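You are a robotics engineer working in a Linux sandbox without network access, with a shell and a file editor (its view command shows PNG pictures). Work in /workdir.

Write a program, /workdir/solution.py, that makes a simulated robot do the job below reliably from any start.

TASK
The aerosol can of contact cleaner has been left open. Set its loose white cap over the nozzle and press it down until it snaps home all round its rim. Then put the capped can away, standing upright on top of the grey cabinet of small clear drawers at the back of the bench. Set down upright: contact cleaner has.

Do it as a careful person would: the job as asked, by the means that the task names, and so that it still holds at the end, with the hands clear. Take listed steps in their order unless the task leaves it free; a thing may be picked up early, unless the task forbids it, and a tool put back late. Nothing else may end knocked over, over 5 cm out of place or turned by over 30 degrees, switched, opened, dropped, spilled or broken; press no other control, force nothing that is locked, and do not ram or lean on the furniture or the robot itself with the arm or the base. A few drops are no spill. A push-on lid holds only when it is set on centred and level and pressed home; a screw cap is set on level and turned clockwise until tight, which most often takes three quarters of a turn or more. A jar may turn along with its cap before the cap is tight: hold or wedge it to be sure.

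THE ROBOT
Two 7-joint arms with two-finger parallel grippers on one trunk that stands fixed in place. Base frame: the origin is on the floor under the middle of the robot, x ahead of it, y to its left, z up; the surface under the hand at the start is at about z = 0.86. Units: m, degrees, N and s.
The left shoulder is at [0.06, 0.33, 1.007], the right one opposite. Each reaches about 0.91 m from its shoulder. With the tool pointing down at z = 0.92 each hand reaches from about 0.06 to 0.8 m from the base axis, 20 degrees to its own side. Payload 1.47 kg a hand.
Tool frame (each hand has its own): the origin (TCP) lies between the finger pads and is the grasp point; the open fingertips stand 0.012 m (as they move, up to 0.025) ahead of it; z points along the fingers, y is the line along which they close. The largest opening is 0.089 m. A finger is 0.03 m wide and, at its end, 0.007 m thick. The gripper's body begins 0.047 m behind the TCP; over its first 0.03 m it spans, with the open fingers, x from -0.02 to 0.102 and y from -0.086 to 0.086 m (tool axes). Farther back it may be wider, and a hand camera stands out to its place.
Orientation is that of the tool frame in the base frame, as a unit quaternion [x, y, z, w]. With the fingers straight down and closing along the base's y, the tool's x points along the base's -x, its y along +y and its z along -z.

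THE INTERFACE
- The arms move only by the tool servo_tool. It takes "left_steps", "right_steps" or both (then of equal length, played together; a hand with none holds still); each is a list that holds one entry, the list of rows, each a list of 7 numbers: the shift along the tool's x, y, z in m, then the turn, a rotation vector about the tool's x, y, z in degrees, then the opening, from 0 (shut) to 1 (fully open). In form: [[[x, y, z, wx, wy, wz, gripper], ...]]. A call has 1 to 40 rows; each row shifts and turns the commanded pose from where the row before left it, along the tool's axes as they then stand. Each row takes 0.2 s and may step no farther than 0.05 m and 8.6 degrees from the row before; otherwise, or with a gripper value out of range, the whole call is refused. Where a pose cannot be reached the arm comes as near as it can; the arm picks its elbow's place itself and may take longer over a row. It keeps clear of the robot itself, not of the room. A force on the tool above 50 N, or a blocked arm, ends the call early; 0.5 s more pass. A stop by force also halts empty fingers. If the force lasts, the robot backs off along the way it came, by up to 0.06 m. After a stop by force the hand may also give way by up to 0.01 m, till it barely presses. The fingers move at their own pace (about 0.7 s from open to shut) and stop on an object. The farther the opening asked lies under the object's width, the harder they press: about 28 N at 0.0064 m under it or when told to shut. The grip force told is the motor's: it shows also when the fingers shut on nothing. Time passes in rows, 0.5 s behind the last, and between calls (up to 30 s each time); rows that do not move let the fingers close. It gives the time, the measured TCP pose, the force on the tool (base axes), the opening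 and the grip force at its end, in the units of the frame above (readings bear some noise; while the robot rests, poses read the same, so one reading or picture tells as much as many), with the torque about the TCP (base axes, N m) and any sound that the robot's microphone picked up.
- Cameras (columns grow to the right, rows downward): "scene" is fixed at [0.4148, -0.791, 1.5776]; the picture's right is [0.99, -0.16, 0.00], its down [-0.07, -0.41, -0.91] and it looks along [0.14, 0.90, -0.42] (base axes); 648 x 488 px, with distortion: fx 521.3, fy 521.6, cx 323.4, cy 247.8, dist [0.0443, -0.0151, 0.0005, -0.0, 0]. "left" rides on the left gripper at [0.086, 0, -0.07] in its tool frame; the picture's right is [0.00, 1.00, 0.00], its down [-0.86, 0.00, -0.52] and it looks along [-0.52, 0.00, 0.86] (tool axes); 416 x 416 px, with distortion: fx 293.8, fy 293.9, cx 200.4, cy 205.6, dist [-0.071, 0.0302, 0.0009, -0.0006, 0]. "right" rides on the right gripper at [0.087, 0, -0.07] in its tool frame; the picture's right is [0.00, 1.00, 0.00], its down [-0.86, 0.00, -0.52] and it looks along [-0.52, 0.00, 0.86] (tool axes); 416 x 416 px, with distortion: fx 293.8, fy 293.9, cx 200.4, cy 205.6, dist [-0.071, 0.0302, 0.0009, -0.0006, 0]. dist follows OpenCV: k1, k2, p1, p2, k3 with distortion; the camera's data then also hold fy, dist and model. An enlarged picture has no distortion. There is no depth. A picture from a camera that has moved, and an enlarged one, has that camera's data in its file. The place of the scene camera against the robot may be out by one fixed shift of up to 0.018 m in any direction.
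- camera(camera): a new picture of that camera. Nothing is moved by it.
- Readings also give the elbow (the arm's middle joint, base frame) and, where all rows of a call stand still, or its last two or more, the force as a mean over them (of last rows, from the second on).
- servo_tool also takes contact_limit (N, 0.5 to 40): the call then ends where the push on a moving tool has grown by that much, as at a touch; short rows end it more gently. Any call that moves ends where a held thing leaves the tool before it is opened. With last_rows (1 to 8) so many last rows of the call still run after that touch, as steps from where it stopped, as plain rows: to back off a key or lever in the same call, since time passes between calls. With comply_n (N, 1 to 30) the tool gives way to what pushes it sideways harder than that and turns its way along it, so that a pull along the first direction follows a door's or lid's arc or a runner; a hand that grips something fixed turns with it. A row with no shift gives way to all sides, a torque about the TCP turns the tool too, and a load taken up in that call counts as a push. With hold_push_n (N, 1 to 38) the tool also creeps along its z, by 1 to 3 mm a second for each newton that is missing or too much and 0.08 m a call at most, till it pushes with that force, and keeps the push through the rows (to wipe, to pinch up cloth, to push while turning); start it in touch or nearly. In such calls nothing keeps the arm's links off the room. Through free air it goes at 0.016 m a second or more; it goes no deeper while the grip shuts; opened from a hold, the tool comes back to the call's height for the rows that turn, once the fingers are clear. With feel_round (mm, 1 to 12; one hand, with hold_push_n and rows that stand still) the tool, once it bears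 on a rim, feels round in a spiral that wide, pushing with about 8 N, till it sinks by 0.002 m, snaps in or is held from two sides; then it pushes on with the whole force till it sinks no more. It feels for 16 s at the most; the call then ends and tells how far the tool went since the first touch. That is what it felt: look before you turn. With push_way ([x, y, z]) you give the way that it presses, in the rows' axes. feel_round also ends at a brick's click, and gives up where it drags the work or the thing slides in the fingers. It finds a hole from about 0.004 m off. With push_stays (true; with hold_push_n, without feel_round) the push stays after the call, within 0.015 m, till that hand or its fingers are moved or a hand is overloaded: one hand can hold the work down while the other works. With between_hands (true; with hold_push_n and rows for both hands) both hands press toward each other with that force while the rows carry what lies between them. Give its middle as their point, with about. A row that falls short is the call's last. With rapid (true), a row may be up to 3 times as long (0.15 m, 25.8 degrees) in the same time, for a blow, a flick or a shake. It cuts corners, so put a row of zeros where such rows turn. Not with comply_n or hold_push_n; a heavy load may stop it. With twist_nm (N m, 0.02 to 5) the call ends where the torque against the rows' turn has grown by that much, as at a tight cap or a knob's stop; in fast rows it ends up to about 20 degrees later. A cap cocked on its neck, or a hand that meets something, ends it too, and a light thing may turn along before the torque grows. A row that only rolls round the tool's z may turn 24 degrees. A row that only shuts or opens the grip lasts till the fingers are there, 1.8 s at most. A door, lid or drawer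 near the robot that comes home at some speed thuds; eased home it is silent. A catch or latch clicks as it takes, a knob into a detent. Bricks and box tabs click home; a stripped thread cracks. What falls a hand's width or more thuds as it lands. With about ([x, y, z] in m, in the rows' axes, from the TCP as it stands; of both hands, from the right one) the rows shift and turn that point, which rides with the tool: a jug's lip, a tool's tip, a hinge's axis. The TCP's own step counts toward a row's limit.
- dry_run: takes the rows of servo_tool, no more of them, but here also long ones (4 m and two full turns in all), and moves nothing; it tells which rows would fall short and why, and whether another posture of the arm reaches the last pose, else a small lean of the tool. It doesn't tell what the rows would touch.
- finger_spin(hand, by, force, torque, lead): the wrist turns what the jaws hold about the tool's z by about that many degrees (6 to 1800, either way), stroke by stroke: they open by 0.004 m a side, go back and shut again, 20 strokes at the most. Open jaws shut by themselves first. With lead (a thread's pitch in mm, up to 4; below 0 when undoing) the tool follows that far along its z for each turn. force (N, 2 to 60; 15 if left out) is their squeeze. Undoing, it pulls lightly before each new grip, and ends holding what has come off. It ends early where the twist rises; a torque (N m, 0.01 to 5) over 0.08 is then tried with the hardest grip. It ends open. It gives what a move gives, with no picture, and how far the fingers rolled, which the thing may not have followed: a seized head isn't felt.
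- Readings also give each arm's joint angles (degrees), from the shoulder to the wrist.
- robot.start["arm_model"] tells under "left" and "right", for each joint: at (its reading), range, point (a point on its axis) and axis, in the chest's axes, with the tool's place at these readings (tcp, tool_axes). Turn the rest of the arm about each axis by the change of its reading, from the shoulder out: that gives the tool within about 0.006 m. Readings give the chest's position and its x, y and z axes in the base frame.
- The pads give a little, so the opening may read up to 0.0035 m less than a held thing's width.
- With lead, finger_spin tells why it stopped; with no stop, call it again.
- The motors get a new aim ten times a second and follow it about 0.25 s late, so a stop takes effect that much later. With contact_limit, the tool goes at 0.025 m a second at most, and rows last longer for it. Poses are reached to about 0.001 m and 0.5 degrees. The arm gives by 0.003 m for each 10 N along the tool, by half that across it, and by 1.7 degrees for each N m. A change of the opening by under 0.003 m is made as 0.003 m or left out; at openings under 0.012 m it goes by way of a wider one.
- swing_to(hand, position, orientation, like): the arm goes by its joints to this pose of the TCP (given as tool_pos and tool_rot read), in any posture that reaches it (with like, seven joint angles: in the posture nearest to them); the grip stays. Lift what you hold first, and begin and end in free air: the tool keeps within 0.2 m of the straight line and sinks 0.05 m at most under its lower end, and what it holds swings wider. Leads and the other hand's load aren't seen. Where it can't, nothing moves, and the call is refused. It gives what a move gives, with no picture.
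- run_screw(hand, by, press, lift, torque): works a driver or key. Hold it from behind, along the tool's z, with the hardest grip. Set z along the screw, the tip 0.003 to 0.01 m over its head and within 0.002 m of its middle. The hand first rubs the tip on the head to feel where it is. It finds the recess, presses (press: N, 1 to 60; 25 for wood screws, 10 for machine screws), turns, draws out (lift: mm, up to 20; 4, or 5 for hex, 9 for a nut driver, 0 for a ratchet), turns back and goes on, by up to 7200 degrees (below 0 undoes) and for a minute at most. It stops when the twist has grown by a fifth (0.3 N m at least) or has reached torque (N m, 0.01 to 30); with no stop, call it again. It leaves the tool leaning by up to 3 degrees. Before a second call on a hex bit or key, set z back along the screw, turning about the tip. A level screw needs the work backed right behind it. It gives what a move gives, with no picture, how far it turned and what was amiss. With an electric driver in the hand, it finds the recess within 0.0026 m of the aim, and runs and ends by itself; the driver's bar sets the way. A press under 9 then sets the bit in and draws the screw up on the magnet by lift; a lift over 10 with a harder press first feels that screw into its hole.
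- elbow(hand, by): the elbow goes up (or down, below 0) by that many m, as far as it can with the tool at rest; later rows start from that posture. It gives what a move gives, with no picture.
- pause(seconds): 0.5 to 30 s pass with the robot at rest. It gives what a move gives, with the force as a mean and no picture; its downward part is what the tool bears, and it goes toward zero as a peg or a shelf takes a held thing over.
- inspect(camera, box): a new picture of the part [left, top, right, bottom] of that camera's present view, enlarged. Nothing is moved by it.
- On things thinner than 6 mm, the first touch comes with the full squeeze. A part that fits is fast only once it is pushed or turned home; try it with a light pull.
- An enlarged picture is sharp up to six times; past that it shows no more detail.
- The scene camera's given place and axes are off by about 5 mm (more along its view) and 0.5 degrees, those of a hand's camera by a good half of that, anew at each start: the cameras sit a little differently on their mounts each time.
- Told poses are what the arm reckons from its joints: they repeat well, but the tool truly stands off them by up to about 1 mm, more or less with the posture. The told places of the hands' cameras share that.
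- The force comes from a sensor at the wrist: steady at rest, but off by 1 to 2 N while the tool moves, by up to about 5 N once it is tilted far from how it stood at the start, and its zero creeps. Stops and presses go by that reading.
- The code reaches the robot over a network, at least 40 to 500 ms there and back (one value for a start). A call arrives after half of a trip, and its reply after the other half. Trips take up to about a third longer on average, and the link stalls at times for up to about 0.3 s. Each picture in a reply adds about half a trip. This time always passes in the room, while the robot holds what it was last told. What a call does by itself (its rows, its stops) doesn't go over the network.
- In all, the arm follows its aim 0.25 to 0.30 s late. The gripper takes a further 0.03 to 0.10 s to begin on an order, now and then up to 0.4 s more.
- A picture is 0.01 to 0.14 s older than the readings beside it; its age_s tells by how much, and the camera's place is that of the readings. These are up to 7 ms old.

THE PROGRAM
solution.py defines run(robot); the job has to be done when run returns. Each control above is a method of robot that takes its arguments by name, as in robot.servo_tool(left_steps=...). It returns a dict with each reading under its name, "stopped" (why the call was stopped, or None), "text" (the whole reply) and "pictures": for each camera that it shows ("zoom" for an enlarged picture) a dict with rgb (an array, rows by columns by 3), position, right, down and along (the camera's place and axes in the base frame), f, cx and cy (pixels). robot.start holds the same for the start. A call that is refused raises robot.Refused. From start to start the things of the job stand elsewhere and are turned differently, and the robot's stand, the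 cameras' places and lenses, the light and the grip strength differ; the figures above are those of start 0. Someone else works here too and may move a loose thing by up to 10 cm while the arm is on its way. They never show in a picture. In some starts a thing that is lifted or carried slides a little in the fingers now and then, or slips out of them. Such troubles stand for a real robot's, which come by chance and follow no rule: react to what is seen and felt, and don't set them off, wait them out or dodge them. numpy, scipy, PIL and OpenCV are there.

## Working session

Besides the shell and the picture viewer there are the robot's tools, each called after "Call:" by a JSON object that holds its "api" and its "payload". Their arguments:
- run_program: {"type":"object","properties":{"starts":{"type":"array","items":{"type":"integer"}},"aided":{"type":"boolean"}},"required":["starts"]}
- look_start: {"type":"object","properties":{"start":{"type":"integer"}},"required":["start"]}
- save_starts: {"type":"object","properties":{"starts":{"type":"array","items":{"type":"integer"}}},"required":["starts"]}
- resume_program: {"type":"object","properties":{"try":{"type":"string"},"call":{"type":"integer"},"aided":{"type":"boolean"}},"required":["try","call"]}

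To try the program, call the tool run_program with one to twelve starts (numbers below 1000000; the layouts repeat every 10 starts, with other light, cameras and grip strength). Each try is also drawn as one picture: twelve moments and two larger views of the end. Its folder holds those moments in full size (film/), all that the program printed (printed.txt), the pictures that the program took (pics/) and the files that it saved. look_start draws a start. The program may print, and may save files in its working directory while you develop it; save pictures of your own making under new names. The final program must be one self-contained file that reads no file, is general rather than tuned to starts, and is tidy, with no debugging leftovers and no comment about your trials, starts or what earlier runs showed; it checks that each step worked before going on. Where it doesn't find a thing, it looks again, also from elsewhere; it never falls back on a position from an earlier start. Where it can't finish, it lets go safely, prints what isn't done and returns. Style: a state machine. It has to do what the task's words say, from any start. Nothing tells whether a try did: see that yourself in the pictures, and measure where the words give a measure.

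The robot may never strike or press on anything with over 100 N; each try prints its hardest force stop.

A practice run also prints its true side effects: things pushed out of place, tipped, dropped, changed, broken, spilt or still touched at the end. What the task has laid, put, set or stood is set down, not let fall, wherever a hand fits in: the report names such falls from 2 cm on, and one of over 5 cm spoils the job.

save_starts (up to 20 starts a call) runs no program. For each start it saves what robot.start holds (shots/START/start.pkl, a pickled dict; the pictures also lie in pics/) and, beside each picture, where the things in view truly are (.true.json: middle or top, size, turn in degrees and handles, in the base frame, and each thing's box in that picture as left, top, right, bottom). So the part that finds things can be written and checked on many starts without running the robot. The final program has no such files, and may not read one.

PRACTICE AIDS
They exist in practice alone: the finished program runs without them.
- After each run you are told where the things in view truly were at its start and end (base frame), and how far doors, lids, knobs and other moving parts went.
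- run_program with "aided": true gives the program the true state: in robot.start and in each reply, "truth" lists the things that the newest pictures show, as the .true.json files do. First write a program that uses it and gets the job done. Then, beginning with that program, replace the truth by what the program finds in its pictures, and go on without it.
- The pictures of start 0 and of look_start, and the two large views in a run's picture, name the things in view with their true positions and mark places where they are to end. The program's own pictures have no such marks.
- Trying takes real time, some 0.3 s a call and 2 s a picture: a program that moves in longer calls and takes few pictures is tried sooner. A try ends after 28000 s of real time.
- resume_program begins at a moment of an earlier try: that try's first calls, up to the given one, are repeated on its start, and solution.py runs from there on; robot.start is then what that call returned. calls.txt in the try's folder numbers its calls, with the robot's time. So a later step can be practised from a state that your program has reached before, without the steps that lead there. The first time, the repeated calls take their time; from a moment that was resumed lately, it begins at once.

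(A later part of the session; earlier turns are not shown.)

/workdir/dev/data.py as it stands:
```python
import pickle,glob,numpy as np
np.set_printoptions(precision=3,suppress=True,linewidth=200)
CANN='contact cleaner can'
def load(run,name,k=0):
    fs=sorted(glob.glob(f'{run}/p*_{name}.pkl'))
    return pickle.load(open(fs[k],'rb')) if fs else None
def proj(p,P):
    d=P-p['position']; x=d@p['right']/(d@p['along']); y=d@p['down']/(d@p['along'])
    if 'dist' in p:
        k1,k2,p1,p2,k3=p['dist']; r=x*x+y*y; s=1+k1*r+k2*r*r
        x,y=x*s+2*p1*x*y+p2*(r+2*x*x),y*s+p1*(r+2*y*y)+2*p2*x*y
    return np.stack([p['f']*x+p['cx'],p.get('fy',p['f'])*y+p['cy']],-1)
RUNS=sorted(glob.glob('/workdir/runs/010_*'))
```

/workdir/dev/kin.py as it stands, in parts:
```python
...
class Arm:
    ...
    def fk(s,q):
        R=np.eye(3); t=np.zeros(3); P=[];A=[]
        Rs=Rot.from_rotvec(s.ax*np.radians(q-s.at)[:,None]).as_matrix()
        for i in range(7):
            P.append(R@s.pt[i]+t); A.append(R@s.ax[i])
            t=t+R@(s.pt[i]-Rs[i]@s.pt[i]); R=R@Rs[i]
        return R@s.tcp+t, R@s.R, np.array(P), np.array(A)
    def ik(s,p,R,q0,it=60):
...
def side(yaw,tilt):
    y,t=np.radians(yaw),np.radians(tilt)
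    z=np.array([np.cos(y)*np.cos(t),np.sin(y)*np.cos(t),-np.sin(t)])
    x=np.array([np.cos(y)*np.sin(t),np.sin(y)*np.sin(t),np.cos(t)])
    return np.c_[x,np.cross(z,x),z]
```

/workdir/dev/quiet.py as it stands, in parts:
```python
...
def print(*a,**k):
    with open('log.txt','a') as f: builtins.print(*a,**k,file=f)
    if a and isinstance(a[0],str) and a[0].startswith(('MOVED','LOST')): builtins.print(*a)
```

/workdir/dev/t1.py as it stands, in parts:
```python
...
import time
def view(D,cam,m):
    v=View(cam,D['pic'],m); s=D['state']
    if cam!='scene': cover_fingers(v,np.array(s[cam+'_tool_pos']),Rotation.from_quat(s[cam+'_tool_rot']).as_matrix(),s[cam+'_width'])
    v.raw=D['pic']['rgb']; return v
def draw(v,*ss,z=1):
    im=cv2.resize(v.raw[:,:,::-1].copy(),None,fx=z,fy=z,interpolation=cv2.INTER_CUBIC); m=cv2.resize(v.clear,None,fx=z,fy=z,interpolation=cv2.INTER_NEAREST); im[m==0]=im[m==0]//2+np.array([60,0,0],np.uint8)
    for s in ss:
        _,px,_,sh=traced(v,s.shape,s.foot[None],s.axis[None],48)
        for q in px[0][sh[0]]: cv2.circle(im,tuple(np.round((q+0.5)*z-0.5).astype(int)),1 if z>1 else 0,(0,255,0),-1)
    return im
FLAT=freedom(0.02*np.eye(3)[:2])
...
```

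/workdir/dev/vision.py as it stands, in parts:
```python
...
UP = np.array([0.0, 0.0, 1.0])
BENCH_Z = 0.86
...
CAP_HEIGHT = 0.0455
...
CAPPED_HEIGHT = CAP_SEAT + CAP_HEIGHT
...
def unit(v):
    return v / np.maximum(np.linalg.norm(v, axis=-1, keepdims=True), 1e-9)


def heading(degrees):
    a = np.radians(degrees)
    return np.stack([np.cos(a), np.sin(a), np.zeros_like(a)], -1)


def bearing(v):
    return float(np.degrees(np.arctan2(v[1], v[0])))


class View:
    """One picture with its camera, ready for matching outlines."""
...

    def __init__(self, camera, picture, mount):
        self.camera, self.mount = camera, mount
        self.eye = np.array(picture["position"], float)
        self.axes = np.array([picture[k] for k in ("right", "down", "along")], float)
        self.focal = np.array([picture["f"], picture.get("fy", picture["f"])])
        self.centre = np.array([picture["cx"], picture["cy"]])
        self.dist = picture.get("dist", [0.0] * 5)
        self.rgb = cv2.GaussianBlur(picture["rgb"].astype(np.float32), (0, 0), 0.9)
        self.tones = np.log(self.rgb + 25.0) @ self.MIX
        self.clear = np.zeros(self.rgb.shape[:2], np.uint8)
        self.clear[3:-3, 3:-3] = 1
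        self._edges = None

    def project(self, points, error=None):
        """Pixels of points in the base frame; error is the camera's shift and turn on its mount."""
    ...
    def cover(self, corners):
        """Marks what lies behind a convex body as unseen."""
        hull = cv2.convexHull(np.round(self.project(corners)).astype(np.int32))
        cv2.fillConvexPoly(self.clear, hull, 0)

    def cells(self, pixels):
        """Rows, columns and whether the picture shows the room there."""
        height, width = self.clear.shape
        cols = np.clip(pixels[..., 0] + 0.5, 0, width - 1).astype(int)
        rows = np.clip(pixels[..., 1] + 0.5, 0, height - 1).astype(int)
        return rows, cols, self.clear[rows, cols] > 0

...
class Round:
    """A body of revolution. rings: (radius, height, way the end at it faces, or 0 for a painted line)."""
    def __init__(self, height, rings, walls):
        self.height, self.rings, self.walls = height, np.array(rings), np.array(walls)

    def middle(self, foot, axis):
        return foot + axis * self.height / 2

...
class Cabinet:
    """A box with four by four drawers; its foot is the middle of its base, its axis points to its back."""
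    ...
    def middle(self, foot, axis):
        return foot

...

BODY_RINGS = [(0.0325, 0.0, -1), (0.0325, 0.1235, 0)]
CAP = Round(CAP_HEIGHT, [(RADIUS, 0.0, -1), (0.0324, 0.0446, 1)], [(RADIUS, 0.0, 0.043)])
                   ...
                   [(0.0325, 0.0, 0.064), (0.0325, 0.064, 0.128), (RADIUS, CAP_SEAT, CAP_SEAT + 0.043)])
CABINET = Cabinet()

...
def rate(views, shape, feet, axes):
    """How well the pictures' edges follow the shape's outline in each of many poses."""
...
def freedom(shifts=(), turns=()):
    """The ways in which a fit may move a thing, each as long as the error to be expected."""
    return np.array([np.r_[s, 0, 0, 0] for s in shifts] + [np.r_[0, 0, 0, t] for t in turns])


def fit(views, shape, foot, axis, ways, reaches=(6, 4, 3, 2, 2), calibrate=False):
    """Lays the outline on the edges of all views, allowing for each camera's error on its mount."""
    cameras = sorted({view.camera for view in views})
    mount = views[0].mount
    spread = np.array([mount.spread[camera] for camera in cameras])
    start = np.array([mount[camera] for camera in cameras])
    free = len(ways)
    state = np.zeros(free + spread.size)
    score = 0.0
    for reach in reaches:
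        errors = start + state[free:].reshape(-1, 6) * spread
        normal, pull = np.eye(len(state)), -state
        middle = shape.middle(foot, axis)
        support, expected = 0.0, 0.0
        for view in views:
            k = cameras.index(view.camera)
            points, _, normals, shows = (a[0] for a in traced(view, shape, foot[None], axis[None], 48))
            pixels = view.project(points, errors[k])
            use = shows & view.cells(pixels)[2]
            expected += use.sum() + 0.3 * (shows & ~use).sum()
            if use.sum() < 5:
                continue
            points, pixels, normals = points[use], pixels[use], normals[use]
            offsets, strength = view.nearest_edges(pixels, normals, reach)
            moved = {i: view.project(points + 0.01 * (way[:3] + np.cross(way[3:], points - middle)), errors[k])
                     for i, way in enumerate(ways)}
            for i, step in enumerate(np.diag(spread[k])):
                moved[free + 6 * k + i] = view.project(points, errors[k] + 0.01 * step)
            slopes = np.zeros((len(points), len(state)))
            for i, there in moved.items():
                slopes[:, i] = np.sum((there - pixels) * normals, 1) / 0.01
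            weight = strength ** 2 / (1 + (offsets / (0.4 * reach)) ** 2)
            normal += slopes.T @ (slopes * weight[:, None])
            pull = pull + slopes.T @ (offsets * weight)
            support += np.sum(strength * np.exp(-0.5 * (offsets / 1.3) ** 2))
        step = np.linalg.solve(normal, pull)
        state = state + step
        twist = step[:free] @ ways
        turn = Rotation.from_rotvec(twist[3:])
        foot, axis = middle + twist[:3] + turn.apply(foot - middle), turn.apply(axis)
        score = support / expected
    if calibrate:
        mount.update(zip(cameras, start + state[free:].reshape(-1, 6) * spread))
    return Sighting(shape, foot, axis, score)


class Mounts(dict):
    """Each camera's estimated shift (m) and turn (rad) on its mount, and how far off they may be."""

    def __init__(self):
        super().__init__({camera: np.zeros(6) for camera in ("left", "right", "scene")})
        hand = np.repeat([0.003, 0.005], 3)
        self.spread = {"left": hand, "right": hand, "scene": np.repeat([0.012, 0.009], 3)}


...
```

```bash
cd /workdir/dev; python - <<'E'
s=open('vision.py').read()
a=s.index('BODY_RINGS'); b=s.index('CABINET = Cabinet()')
s=s[:a]+'''CAN_WALLS = [(0.0321, 0.004, 0.066), (0.0321, 0.066, 0.128)]
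CAP = Round(CAP_HEIGHT, [(0.0325, 0.0, -1), (0.0317, 0.0435, 1)], [(0.0323, 0.0, 0.041)])
OPEN_CAN = Round(0.1615, [(0.0318, 0.004, -1), (0.0312, 0.1281, 1), (0.0156, 0.1486, 1), (0.0127, 0.150, 1),
                          (0.008, 0.1595, 1)], CAN_WALLS)
CAPPED_CAN = Round(CAPPED_HEIGHT, [(0.0318, 0.004, -1), (0.0325, 0.1303, 0), (0.0317, 0.1743, 1)],
                   CAN_WALLS + [(0.0323, 0.130, 0.171)])
'''+s[b:]
s=s.replace('''class Mounts''','''def search(views, shape, feet, axes, ways, tries=3):
    """Fits the shape at the best few of many poses; the sightings, best first."""
    scores = rate(views, shape, feet, axes)
    middles = shape.middle(feet, axes)
    found = []
    for _ in range(tries):
        best = np.argmax(scores)
        found.append(fit(views, shape, feet[best], axes[best], ways))
        scores[(np.linalg.norm(middles - middles[best], axis=1) < 0.012) & (axes @ axes[best] > 0.9)] = -1
    return sorted(found, key=lambda sighting: -sighting.score)


def lattice(*ranges):
    return np.stack(np.meshgrid(*ranges, indexing="ij"), -1).reshape(-1, len(ranges))


def find_standing(views, shape, centre, span, step, tries=2):
    """The shape upright at the height of centre, within span (x, y) of it."""
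    feet = centre + lattice(*(np.arange(-s, s + step / 2, step) for s in span), [0.0])
    return search(views, shape, feet, np.tile(UP, (len(feet), 1)), freedom(0.02 * np.eye(3)[:2]), tries)


class Mounts''')
s=s.replace("reaches=(6, 4, 3, 2, 2)","reaches=(5, 4, 3, 3, 2, 2)")
open('vision.py','w').write(s)
E
cat > t2.py <<'E'
from t1 import *
def tool(D): s=D['state']; return np.array(s['right_tool_pos']),Rotation.from_quat(s['right_tool_rot']).as_matrix()
def foot(D,n): t=D['truth'][n]; return np.r_[t['centre'][:2],t['foot_top_z'][0]]
def e(s,f,k=2): return ','.join(f'{x:4.1f}' for x in (s.foot-f)[:k]*1000)+f'/{s.score:.2f}'
a=np.linspace(0,6.28,24); ring=np.c_[np.cos(a),np.sin(a),0*a]*0.034
if __name__=='__main__':
  for r in RUNS:
    m=Mounts(); D={n:load(r,n) for n in 'surveyA capA capB capC caplift canA canB canC seated pressed sideA sideB canheld canlift canfront cabL cabR check done'.split()}
    V={n:view(d,'left' if n=='cabL' else 'right',m) for n,d in D.items() if d}
    cap=foot(D['capA'],'lid'); can=foot(D['capA'],CANN); o=r[-2:]; off=np.array([0.0071,0.0043,0])
    s=find_standing([V['capB']],CAP,cap+off,(.12,.12),.003)[0]; o+=' raw '+e(s,cap)
    s=fit([V[n] for n in('surveyA','capA','capB')],CAP,s.foot,UP,FLAT,reaches=(16,12,8,6,4,3,2,2),calibrate=True); o+=' cal '+e(s,cap)
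    s=find_standing([V['capC']],CAP,cap+off,(.015,.015),.0015)[0]; o+=' C '+e(s,cap)
    if D['canB']:
        for n in('canA','canB'):
            p,R=tool(D[n]); V[n].cover(np.r_[p+ring-[0,0,0.029],p+ring+[0,0,0.02]])
            s=find_standing([V[n]],OPEN_CAN,can+off,(.12,.12),.0025)[0]; o+=f' {n} '+e(s,can)
        s=fit([V['canA'],V['canB']],OPEN_CAN,s.foot,UP,FLAT); o+=' AB '+e(s,can)
        for n in('seated','sideA','sideB'):
            s=find_standing([V[n]],CAPPED_CAN,can+off,(.03,.03),.002)[0]; o+=f' {n[-2:]} '+e(s,can)
    print(o)
E
python t2.py
```

```text
30 raw  1.0, 1.4/0.82 cal -0.6,-0.4/0.83 C  0.7, 0.2/0.64 canA  1.2, 0.0/0.69 canB  0.5, 0.3/0.60 AB -0.2,-0.2/0.64 ed -0.3,-0.1/0.63 eA  1.6,-0.5/0.75 eB  0.5,-0.1/0.62
31 raw  3.0,-0.4/0.82 cal  0.9, 0.5/0.83 C  1.1, 0.9/0.68 canA -0.0, 1.3/0.72 canB  2.4, 0.1/0.59 AB  0.7, 1.0/0.65 ed  1.7,-0.2/0.54 eA  1.3,-0.1/0.83 eB  0.2,-0.8/0.66
32 raw  1.9,-1.9/0.83 cal  0.3,-0.1/0.83 C  1.4, 0.5/0.65 canA  1.5, 0.3/0.74 canB  2.5, 0.1/0.62 AB  0.6,-0.2/0.67 ed  3.0,-0.4/0.59 eA  2.3, 1.2/0.80 eB -4.5,10.8/0.51
33 raw -1.3, 0.4/0.84 cal  0.7,-0.2/0.85 C  0.6, 0.2/0.68 canA  0.2, 0.3/0.76 canB -0.2, 0.3/0.67 AB  0.1, 0.1/0.72 ed  0.1, 0.5/0.65 eA  0.3,-0.8/0.75 eB -0.3, 0.1/0.65
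34 raw  1.8, 3.7/0.82 cal -0.4, 0.7/0.83 C  0.4, 0.6/0.62 canA  0.8, 0.7/0.72 canB  1.0,-0.2/0.63 AB -0.2, 0.5/0.67 ed  1.0,-0.1/0.64 eA  2.2, 0.4/0.77 eB  0.9, 0.7/0.59
35 raw -2.1, 2.2/0.84 cal  0.5, 0.1/0.84 C  0.8, 0.2/0.68 canA  1.1,-0.0/0.74 canB  0.4,-0.1/0.66 AB  0.7, 0.2/0.70 ed  0.2, 0.2/0.71 eA  2.6,-1.3/0.78 eB  0.7, 0.6/0.59
36 raw -4.0, 0.1/0.83 cal -0.2,-0.4/0.84 C  0.5,-0.1/0.67 canA  0.1,-0.7/0.71 canB  0.8,-0.3/0.69 AB  0.2,-0.3/0.69 ed  0.7,-0.3/0.66 eA  2.0,-0.8/0.82 eB -0.8, 2.3/0.65
37 raw  2.4, 0.9/0.81 cal -0.2,-0.1/0.80 C  1.1,-0.2/0.63
38 raw -3.5,-0.2/0.83 cal -0.0, 1.3/0.82 C  0.5, 2.0/0.63 canA  1.4, 1.7/0.66 canB  1.1, 0.9/0.59 AB  0.1, 0.8/0.63 ed  0.7, 0.9/0.54 eA  1.5, 0.1/0.80 eB -0.3, 2.9/0.65
39 raw -1.6, 1.8/0.84 cal  0.3, 0.7/0.85 C  0.8, 1.1/0.68 canA  1.1, 1.2/0.70 canB  0.2, 0.4/0.61 AB  0.2, 0.8/0.66 ed  0.2, 0.7/0.62 eA  1.7,-0.7/0.78 eB  0.6, 0.8/0.68
40 raw  3.0,-2.6/0.81 cal  0.4, 0.1/0.82 C  1.0, 0.3/0.63 canA  1.0, 0.7/0.68 canB  0.4,-0.0/0.56 AB  0.4, 0.1/0.63 ed  0.3,-0.6/0.62 eA  2.1,-0.7/0.73 eB  0.5, 0.2/0.58
41 raw  1.7, 0.3/0.83 cal  0.8,-0.1/0.82 C  1.1, 0.2/0.64 canA  1.1,-0.5/0.68 canB  3.8,-0.5/0.57 AB  1.4, 0.4/0.62 ed  2.1,-0.7/0.58 eA  1.6, 0.0/0.80 eB  1.0, 0.9/0.56
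```

```bash
cd /workdir/dev; python - <<'E'
s=open('vision.py').read()
s=s.replace('''    def __init__(self, camera, picture, mount):
        self.camera, self.mount = camera, mount''','''    def __init__(self, camera, picture, mount, shrink=1):
        self.camera, self.mount = camera, mount''')
s=s.replace('''picture.get("fy", picture["f"])])
        self.centre = np.array([picture["cx"], picture["cy"]])''','''picture.get("fy", picture["f"])]) / shrink
        self.centre = (np.array([picture["cx"], picture["cy"]]) + 0.5) / shrink - 0.5''')
s=s.replace('''        self.rgb = cv2.GaussianBlur(picture["rgb"].astype(np.float32), (0, 0), 0.9)''','''        rgb = cv2.resize(picture["rgb"], None, fx=1 / shrink, fy=1 / shrink, interpolation=cv2.INTER_AREA)
        self.rgb = cv2.GaussianBlur(rgb.astype(np.float32), (0, 0), 0.9)''')
s=s.replace('''    state = np.zeros(free + spread.size)''','''    state = np.zeros(free + start.size)''')
s=s.replace('''errors = start + state[free:].reshape(-1, 6) * spread''','''errors = start + np.einsum("ki,kij->kj", state[free:].reshape(-1, 6), spread)''')
s=s.replace("enumerate(np.diag(spread[k]))","enumerate(spread[k])")
s=s.replace("weight = strength ** 2 /","weight = 0.3 * strength ** 2 /")
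s=s.replace('''        mount.update(zip(cameras, start + state[free:].reshape(-1, 6) * spread))''','''        doubt = np.linalg.inv(normal)
        for k, camera in enumerate(cameras):
            part = slice(free + 6 * k, free + 6 * k + 6)
            mount[camera] = start[k] + state[part] @ spread[k]
            mount.spread[camera] = np.linalg.cholesky(doubt[part, part] + 0.02 * np.eye(6)).T @ spread[k]''')
s=s.replace('''        hand = np.repeat([0.003, 0.005], 3)
        self.spread = {"left": hand, "right": hand, "scene": np.repeat([0.012, 0.009], 3)}''','''        hand = np.diag(np.repeat([0.0025, 0.004], 3))
        self.spread = {"left": hand, "right": hand, "scene": np.diag(np.repeat([0.012, 0.009], 3))}''')
s=s.replace('''class Mounts''','''def find_lying(views, shape, centre, span, step, turns, tries=3):
    """The shape on its side with its middle near centre, its top toward one of the bearings."""
    poses = lattice(*(np.arange(-s, s + step / 2, step) for s in span), [0.0], turns)
    axes = heading(poses[:, 3])
    ways = freedom(np.diag([0.02, 0.02, 0.002]), [0.2 * UP])
    return search(views, shape, centre + poses[:, :3] - axes * shape.height / 2, axes, ways, tries)


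def find_held(view, shape, tcp, rotation, axis, grasp_height, slides):
    """The shape between the fingers, which it may have slid in, or swung about the line they close along."""
    closing = rotation[:, 1]
    poses = lattice(slides, np.arange(-0.008, 0.009, 0.002), np.radians(np.arange(-20, 21, 2.5)))
    axes = Rotation.from_rotvec(poses[:, 2:] * closing).apply(axis)
    feet = tcp - axes * (grasp_height + poses[:, :1]) + np.cross(axes, closing) * poses[:, 1:2]
    ways = freedom([0.01 * axis, 0.003 * np.cross(axis, closing), 0.001 * closing], [0.05 * closing])
    return search([view], shape, feet, axes, ways)[0]


def find_cabinet(views):
    poses = lattice(np.arange(0.6, 1.0, 0.008), np.arange(-0.4, 0.4, 0.008), [BENCH_Z], np.arange(-12, 13, 3))
    return search(views, CABINET, poses[:, :3], heading(poses[:, 3]), freedom(np.diag([0.02, 0.02, 0.002]), [0.1 * UP]))[0]


class Mounts''')
open('vision.py','w').write(s)
s=open('t1.py').read()
s=s.replace("def view(D,cam,m):\n    v=View(cam,D['pic'],m)","def view(D,cam,m,shrink=1):\n    v=View(cam,D['pic'],m,shrink)").replace("v.raw=D['pic']['rgb']","v.raw=cv2.resize(D['pic']['rgb'],v.clear.shape[::-1],interpolation=cv2.INTER_AREA)")
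open('t1.py','w').write(s)
s=open('t2.py').read()
s=s.replace("s.foot,UP,FLAT); o+=' AB '","s.foot,UP,FLAT,calibrate=True); o+=' AB '").replace("(.03,.03),.002)[0]","(.012,.012),.0015,3)[0]")
open('t2.py','w').write(s)
E
python t2.py | cut -c1-3,22-; cat > t4.py <<'E'
from t2 import *
ims=[]; BA=pickle.load(open('ba.pkl','rb'))[1]
for r in RUNS+['/workdir/runs/007_start28']:
    m=Mounts(); o=r[-2:]
    if r in BA: m['right']=BA[r][:6]+np.random.randn(6)*0.0007; m.spread['right']=m.spread['right']*0.4
    t=time.time()
    if load(r,'cabL'):
        vs=[view(load(r,'cabL'),'left',m),view(load(r,'cabR'),'right',m)]; s=find_cabinet(vs); tr=np.array(load(r,'cabR')['truth']['small parts cabinet top']['top'])-[0,0,.3]
        o+=f' cab {e(s,tr,3)} {bearing(s.axis):4.1f} {time.time()-t:.0f}s'
    for n,sh,tn,gh,sl,k in(('canB',CAP,'lid',0.028,np.arange(-0.004,0.025,.001),2),('canheld',CAPPED_CAN,CANN,.085,np.arange(-0.01,0.09,.0015),3),('canlift',CAPPED_CAN,CANN,.085,np.arange(-0.01,0.09,.0015),3),('canfront',CAPPED_CAN,CANN,.085,np.arange(-0.01,0.09,.0015),3)):
        D=load(r,n)
        if not D: continue
        v=view(D,'right',m,k); p,R=tool(D); s=find_held(v,sh,p,R,UP,gh,sl); f=foot(D,tn)
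        d=R.T@(s.foot-f)*1000; o+=f' | {d[0]:4.1f},{d[1]:4.1f},{d[2]:4.1f} {np.degrees(np.arccos(s.axis[2])):3.1f}/{s.score:.2f}'
        if r[-2:] in('32','38'): ims.append(cv2.resize(draw(v,s,z=k),(340,340)))
    print(o)
cv2.imwrite('../view/a.png',np.vstack([np.hstack(ims[i:i+4]) for i in (0,4)]))
E
python t4.py
```

```text
30  cal -0.6,-0.5/0.83 C -0.2,-0.2/0.62 canA -0.1,-0.5/0.69 canB  0.2, 0.1/0.59 AB -0.2,-0.2/0.64 ed -0.1,-0.2/0.63 eA  0.8, 0.6/0.73 eB  0.1, 1.5/0.55
31  cal  0.9, 0.5/0.83 C  0.7, 0.7/0.67 canA  0.3, 0.9/0.71 canB  1.0, 0.6/0.59 AB  0.6, 0.9/0.65 ed  0.8, 0.7/0.53 eA  1.3, 0.7/0.83 eB -0.2, 1.3/0.61
32  cal  0.3,-0.2/0.82 C  0.6, 0.1/0.64 canA  0.5,-0.7/0.73 canB  1.1,-0.1/0.60 AB  0.6,-0.2/0.66 ed  0.9,-0.1/0.57 eA  1.0, 0.7/0.79 eB  0.1, 1.5/0.50
33  cal  0.7,-0.2/0.85 C  0.0, 0.1/0.68 canA  0.1,-0.1/0.77 canB  0.5, 0.2/0.67 AB  0.1, 0.1/0.72 ed  0.1,-0.1/0.65 eA -0.0, 0.1/0.74 eB -0.2, 1.2/0.60
34  cal -0.4, 0.6/0.83 C  0.1, 0.3/0.61 canA -0.2, 0.2/0.72 canB  0.3, 0.7/0.61 AB -0.2, 0.4/0.66 ed  0.2, 0.6/0.62 eA -0.1, 1.6/0.75 eB -0.9, 2.5/0.54
35  cal  0.6, 0.2/0.84 C  0.2, 0.1/0.69 canA  0.6, 0.3/0.74 canB  1.0, 0.2/0.66 AB  0.8, 0.2/0.69 ed  1.0, 0.3/0.70 eA  1.2,-1.1/0.76 eB  0.5,-0.2/0.60
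36  cal -0.1,-0.5/0.83 C -0.2,-0.0/0.65 canA -0.1,-0.0/0.71 canB  0.3,-0.4/0.68 AB  0.2,-0.3/0.69 ed  0.6,-0.2/0.65 eA  1.0,-1.1/0.80 eB  0.0, 0.8/0.63
37  cal -0.1,-0.1/0.80 C -0.2,-0.2/0.60
38  cal -0.0, 1.4/0.81 C -0.2, 1.6/0.62 canA  0.4, 0.9/0.65 canB -0.3, 1.3/0.59 AB  0.0, 0.8/0.62 ed  0.9, 0.7/0.53 eA  0.5,-0.0/0.78 eB -0.0, 1.4/0.64
39  cal  0.3, 0.7/0.85 C  0.2, 0.9/0.67 canA  0.4, 0.7/0.71 canB  0.6, 1.0/0.61 AB  0.3, 0.8/0.66 ed  0.5, 0.9/0.61 eA  0.3,-0.0/0.77 eB  0.2, 1.0/0.67
40  cal  0.4, 0.1/0.82 C  0.2, 0.1/0.61 canA  0.4, 0.1/0.68 canB  0.8, 0.2/0.56 AB  0.4, 0.1/0.62 ed  0.9,-0.0/0.61 eA  0.1, 0.5/0.70 eB -0.4, 1.9/0.51
41  cal  0.8,-0.0/0.82 C  0.1,-0.2/0.62 canA  0.7, 0.5/0.68 canB  1.4,-0.1/0.55 AB  1.2, 0.3/0.62 ed  0.9, 0.1/0.57 eA  1.0, 0.7/0.79 eB  1.0, 1.1/0.53
30 cab -9.0,-7.8, 1.0/0.56  0.0 1s | -1.4,-0.1,-1.0 1.9/0.43 |  0.6,-0.6, 4.4 2.7/0.39 |  1.3,-0.6, 4.1 2.2/0.41 |  1.9, 0.3, 9.6 2.4/0.41
31 cab -11.1,-3.4, 0.6/0.60 -0.4 1s | -0.4, 1.4, 1.2 1.3/0.53 |  2.6,-0.4,10.2 4.3/0.39 |  3.3, 0.3,14.7 5.3/0.46 | -3.7, 0.2,-6.3 2.6/0.46
32 cab -6.8,-7.5, 1.2/0.54 -0.2 1s | -0.2, 0.0, 1.5 3.4/0.47 | -10.0, 0.0, 2.7 0.7/0.40 |  8.5,-0.1,40.4 15.9/0.56 |  5.7, 0.1,62.2 19.5/0.57
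33 cab -3.4,-5.6,-0.6/0.58 -0.0 1s | -0.7, 0.2, 0.2 1.0/0.45 | -78.3, 0.7,60.5 15.2/0.44 | -49.3, 1.1,47.9 14.6/0.41 | -3.1,-0.2,-7.1 2.9/0.45
34 cab -2.7,-6.0, 1.1/0.52 -1.5 1s | -1.8, 0.3, 2.5 3.5/0.42 | -76.8, 0.4,59.6 15.1/0.47 | -54.5, 0.6,49.1 13.9/0.42 |  2.5, 0.1, 4.3 1.3/0.52
35 cab -6.9,-3.7, 1.1/0.52 -0.3 1s | -3.5, 0.0, 1.9 0.4/0.42 | -57.3, 0.8,50.2 13.8/0.37 | -78.7, 0.8,58.5 14.8/0.41 | -82.3, 0.4,60.6 14.5/0.43
36 cab -9.2,-4.5, 2.4/0.56  0.1 1s | -0.5,-0.1, 2.3 2.3/0.49 | -68.0, 0.1,57.9 15.6/0.51 | -74.6,-0.1,59.5 15.4/0.49 | -80.6,-0.6,57.5 13.6/0.44
37 cab -5.6,-4.4, 1.5/0.52 -0.3 1s
38 cab -5.4,-4.5, 1.3/0.55 -0.4 1s | -1.5, 0.2, 1.1 2.1/0.51 |  0.4,-0.3,-0.4 0.4/0.37 | -2.1,-0.3, 3.0 0.9/0.43 | -49.2, 0.2,53.0 16.2/0.36
39 cab -8.6,-2.4, 1.1/0.59 -0.4 1s | -2.4, 0.7, 1.2 0.8/0.48 | -3.4, 1.0, 1.9 0.3/0.49 | -5.6,-0.4,13.2 5.6/0.29 | -6.8,-1.0,-12.2 5.6/0.38
40 cab -8.1,-2.0, 1.6/0.54 -0.0 1s | -1.5, 0.3, 1.3 0.7/0.45 | -54.1, 0.8,49.6 13.7/0.36 |  3.5,-0.2, 2.5 1.1/0.45 | -1.1, 0.5,-3.7 1.6/0.46
41 cab -2.9,-4.0, 1.0/0.51 -0.1 1s | -1.9,-0.6, 2.9 2.0/0.49 |  0.9,-0.2, 2.4 0.3/0.42 |  3.2,-0.4,16.1 5.6/0.39 |  3.9, 1.0, 1.4 1.3/0.39
28 | -2.7,-0.6, 0.7 1.6/0.49 | 11.3,-0.0, 0.9 0.4/0.47 |  0.9,-0.3, 9.1 3.5/0.53 |  0.4,-0.2, 8.6 3.4/0.53
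```

View /workdir/view/a.png

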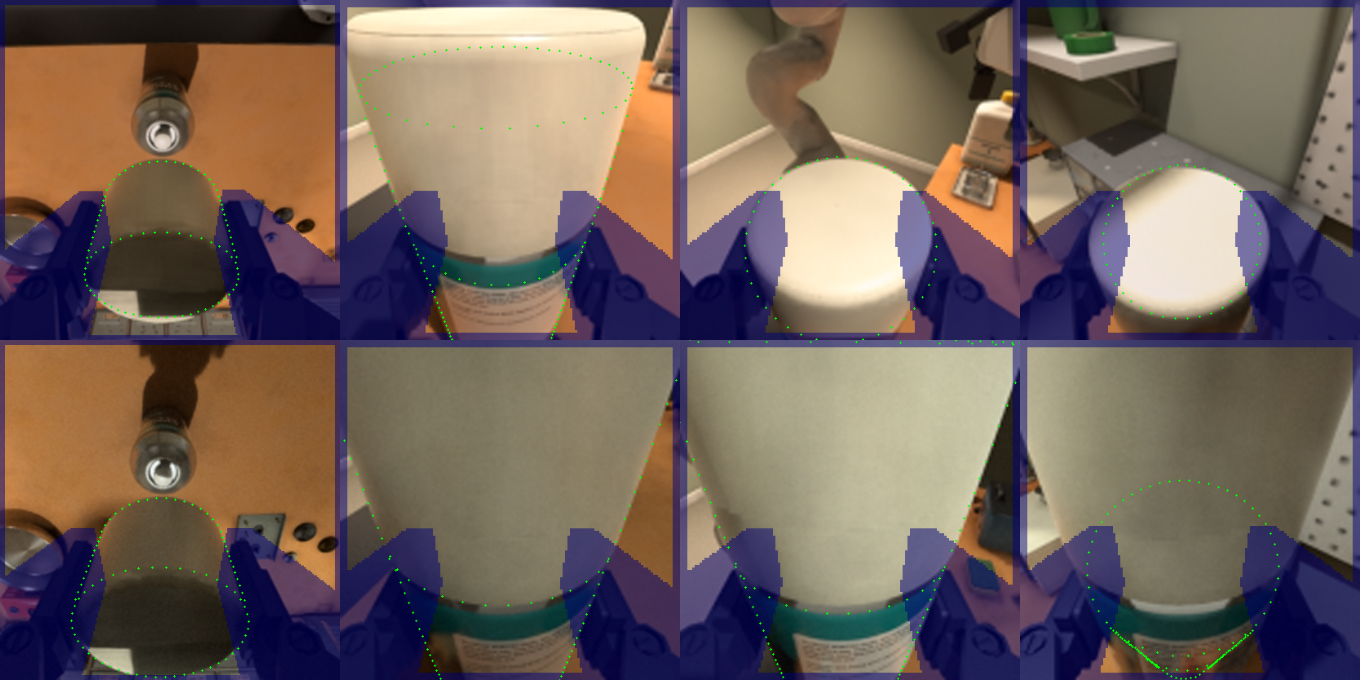

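```bash
cd /workdir/dev; cat > t5.py <<'E'
from t2 import *
def teal(rgb):
    r,g,b=np.moveaxis(np.log(rgb+10),-1,0); return np.minimum(g,b+0.1)-r
def band(v,p,R):
    out=unit(np.cross(UP,R[:,1])); out*=np.sign(out@(v.eye-p))
    hs=np.arange(0.075,-0.01,-0.0005); a=np.radians(np.linspace(-30,30,13))
    P=p+hs[:,None,None]*UP+0.0322*(np.cos(a)[:,None]*out+np.sin(a)[:,None]*R[:,1])
    r,c,ok=v.cells(v.project(P)); t=np.median(teal(v.rgb[r,c])*ok,1); i=np.argmax(t>0.15)
    return 0.1235-hs[i],t.max(),t[:max(i-6,1)].max()
for r in RUNS+sorted(glob.glob('/workdir/runs/007_*')):
    m=Mounts(); o=r[-2:]
    for n in('canheld','canlift','canfront','canover'):
        D=load(r,n)
        if not D or D['state']['right_width']<0.06: continue
        v=View('right',D['pic'],m); p,R=tool(D); h,t,t0=band(v,p,R); o+=f' | {h*1000:4.0f} ({(p[2]-foot(D,CANN)[2])*1000:4.0f}) {t:.2f} {t0:5.2f}'
    print(o)
E
python t5.py; cat > k5.py <<'E'
from kin import *
np.set_printoptions(precision=2,suppress=True,linewidth=200)
st=pickle.load(open('../shots/0/start.pkl','rb')); A=Arm(st,'right'); L=Arm(st,'left'); print(A.rng.T)
def pitched(deg,yaw=0): return Rot.from_euler('ZY',[yaw,-deg],degrees=True).as_matrix()@np.diag([-1.,1,-1])
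def show(n,arm,p,R,q0):
    q=arm.ik(np.array(p),R,q0,200); print(n,p,None if q is None else (q.round(), arm.fk(q)[2][[3,5]].round(2).tolist()))
show('Lpark',L,[0.22,0.40,1.24],pitched(15,-68),[-20,-30,0,90,0,120,90])
for p,pi,y in(([0.29,-0.08,1.31],-8,10),([0.30,-0.10,1.32],-5,15),([0.42,-0.16,1.34],40,10),([0.45,-0.02,1.33],35,0),([0.48,-0.05,1.2],-15,0),([0.35,-0.32,1.25],-10,0),([0.3,0.1,1.18],-10,10)): show('R',A,p,pitched(pi,y),[38,0,0,60,0,120,-142])
for y in(-0.115,-0.015):
  for b in(25,30,35):
    o=[]
    for x in(0.76,0.80,0.842):
        z=1.24
        while A.ik(np.array([x,y-(0.842-x)*np.tan(np.radians(b)),z+0.005]),side(b,5),[29,40,-18,50,77,19,-65],100) is not None and z<1.45: z+=0.005
        o.append(round(z,3))
    print(y,b,o)
E
python k5.py
```

```text
30 |   81 (  84) 0.98 -0.11 |   83 (  85) 1.09 -0.08 |   82 (  85) 1.05 -0.08 |   81 (  84) 1.20 -0.08
31 |   83 (  84) 1.08 -0.14 |   82 (  84) 1.19 -0.10 |   83 (  85) 0.82 -0.12 |   83 (  85) 1.16 -0.11
32 |   81 (  84) 1.06 -0.20 |   48 ( 141) 0.00 -0.28 |   48 ( 147) 0.00 -0.09 |   48 ( 429) 0.00 -0.10
33 |   80 (  84) 0.86 -0.03 |   79 (  84) 1.03 -0.01 |   81 (  85) 0.90 -0.01 |   80 (  84) 1.14 -0.05
34 |   84 (  84) 0.90 -0.11 |   84 (  85) 0.97 -0.07 |   83 (  85) 0.94 -0.05 |   85 (  84) 1.06 -0.07
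35 |   81 (  83) 0.80 -0.15 |   81 (  83) 0.96 -0.11 |   83 (  83) 0.81 -0.06 |   81 (  83) 1.09 -0.11
36 |   79 (  84) 0.98 -0.20 |   80 (  84) 1.11 -0.15 |   79 (  84) 0.90 -0.08 |   79 (  84) 1.14 -0.13
37
38 |   83 (  84) 0.99 -0.14 |   83 (  85) 1.15 -0.08 |   85 (  85) 0.79 -0.08 |   84 (  85) 1.11 -0.10
39 |   80 (  84) 0.97 -0.17 |   81 (  84) 1.10 -0.15 |   80 (  84) 0.86 -0.17 |   81 (  84) 1.14 -0.15
40 |   84 (  84) 0.99 -0.00 |   83 (  84) 1.09 -0.01 |   83 (  84) 0.92 -0.00 |   83 (  85) 1.21 -0.02
41 |   79 (  84) 0.88 -0.16 |   79 (  84) 1.06 -0.09 |   78 (  84) 0.98 -0.10 |   79 (  85) 0.98 -0.11
21 |   88 (  90) 1.04 -0.08 |   89 (  90) 1.15 -0.04 |   89 (  91) 0.82 -0.06 |   89 (  91) 1.16 -0.04
22 |   79 (  90) 1.05 -0.13 |   80 (  90) 1.14 -0.08 |   80 (  91) 0.90 -0.12 |   79 (  91) 1.22 -0.10
23 |   80 (  90) 1.18 -0.20 |   79 (  89) 1.11 -0.12 |   80 (  91) 1.03 -0.15 |   80 (  90) 1.15 -0.13
24 |   83 (  91) 1.13 -0.10 |   84 (  91) 1.20 -0.07 |   85 (  92) 0.93 -0.09 |   83 (  90) 1.23 -0.07
25 |   91 (  90) 0.90 -0.14 |   92 (  91) 1.06 -0.09 |   92 (  90) 0.80 -0.11 |   93 (  90) 1.11 -0.09
26 |   87 (  90) 1.07 -0.13 |   87 (  91) 1.17 -0.09 |   88 (  90) 0.87 -0.12 |   88 (  90) 1.22 -0.10
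27
28 |   85 (  90) 0.93 -0.25 |   89 (  91) 1.09 -0.20 |   99 ( 100) 0.48 -0.03 |   97 (  98) 0.84 -0.20
29 |   91 (  90) 0.83 -0.07 |   91 (  90) 0.96 -0.03 |   93 (  91) 0.83 -0.04 |   91 (  91) 1.06 -0.03
[[-175. -116. -175.   -3. -175.  -95. -175.]
 [ 175.  118.  175.  181.  175.  178.  175.]]
Lpark [0.22, 0.4, 1.24] (array([-21., -44., -10., 106.,   9., 119.,  88.]), [[-0.1, 0.28, 1.25], [0.13, 0.43, 1.48]])
R [0.29, -0.08, 1.31] (array([  41.,    2.,    3.,   52.,    6.,  133., -143.]), [[0.1, -0.29, 1.3], [0.27, -0.13, 1.56]])
R [0.3, -0.1, 1.32] (array([  40.,    0.,    2.,   52.,    3.,  132., -151.]), [[0.1, -0.29, 1.3], [0.27, -0.15, 1.57]])
R [0.42, -0.16, 1.34] (array([  38.,  -30.,   -3.,   99.,  -18.,   75., -155.]), [[-0.02, -0.4, 1.29], [0.22, -0.23, 1.48]])
R [0.45, -0.02, 1.33] (array([  44.,   -3.,    6.,   71.,  -26.,   88., -134.]), [[0.08, -0.3, 1.3], [0.27, -0.07, 1.5]])
R [0.48, -0.05, 1.2] None
R [0.35, -0.32, 1.25] (array([  27.,  -17.,  -18.,   83.,   -4.,  123., -172.]), [[0.03, -0.36, 1.3], [0.32, -0.33, 1.51]])
R [0.3, 0.1, 1.18] (array([  49.,   16.,   11.,   60.,    5.,  110., -129.]), [[0.14, -0.22, 1.27], [0.31, 0.04, 1.43]])
-0.115 25 [1.455, 1.45, 1.385]
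-0.115 30 [1.455, 1.445, 1.38]
-0.115 35 [1.455, 1.44, 1.37]
-0.015 25 [1.455, 1.41, 1.325]
-0.015 30 [1.455, 1.41, 1.325]
-0.015 35 [1.455, 1.41, 1.32]
```

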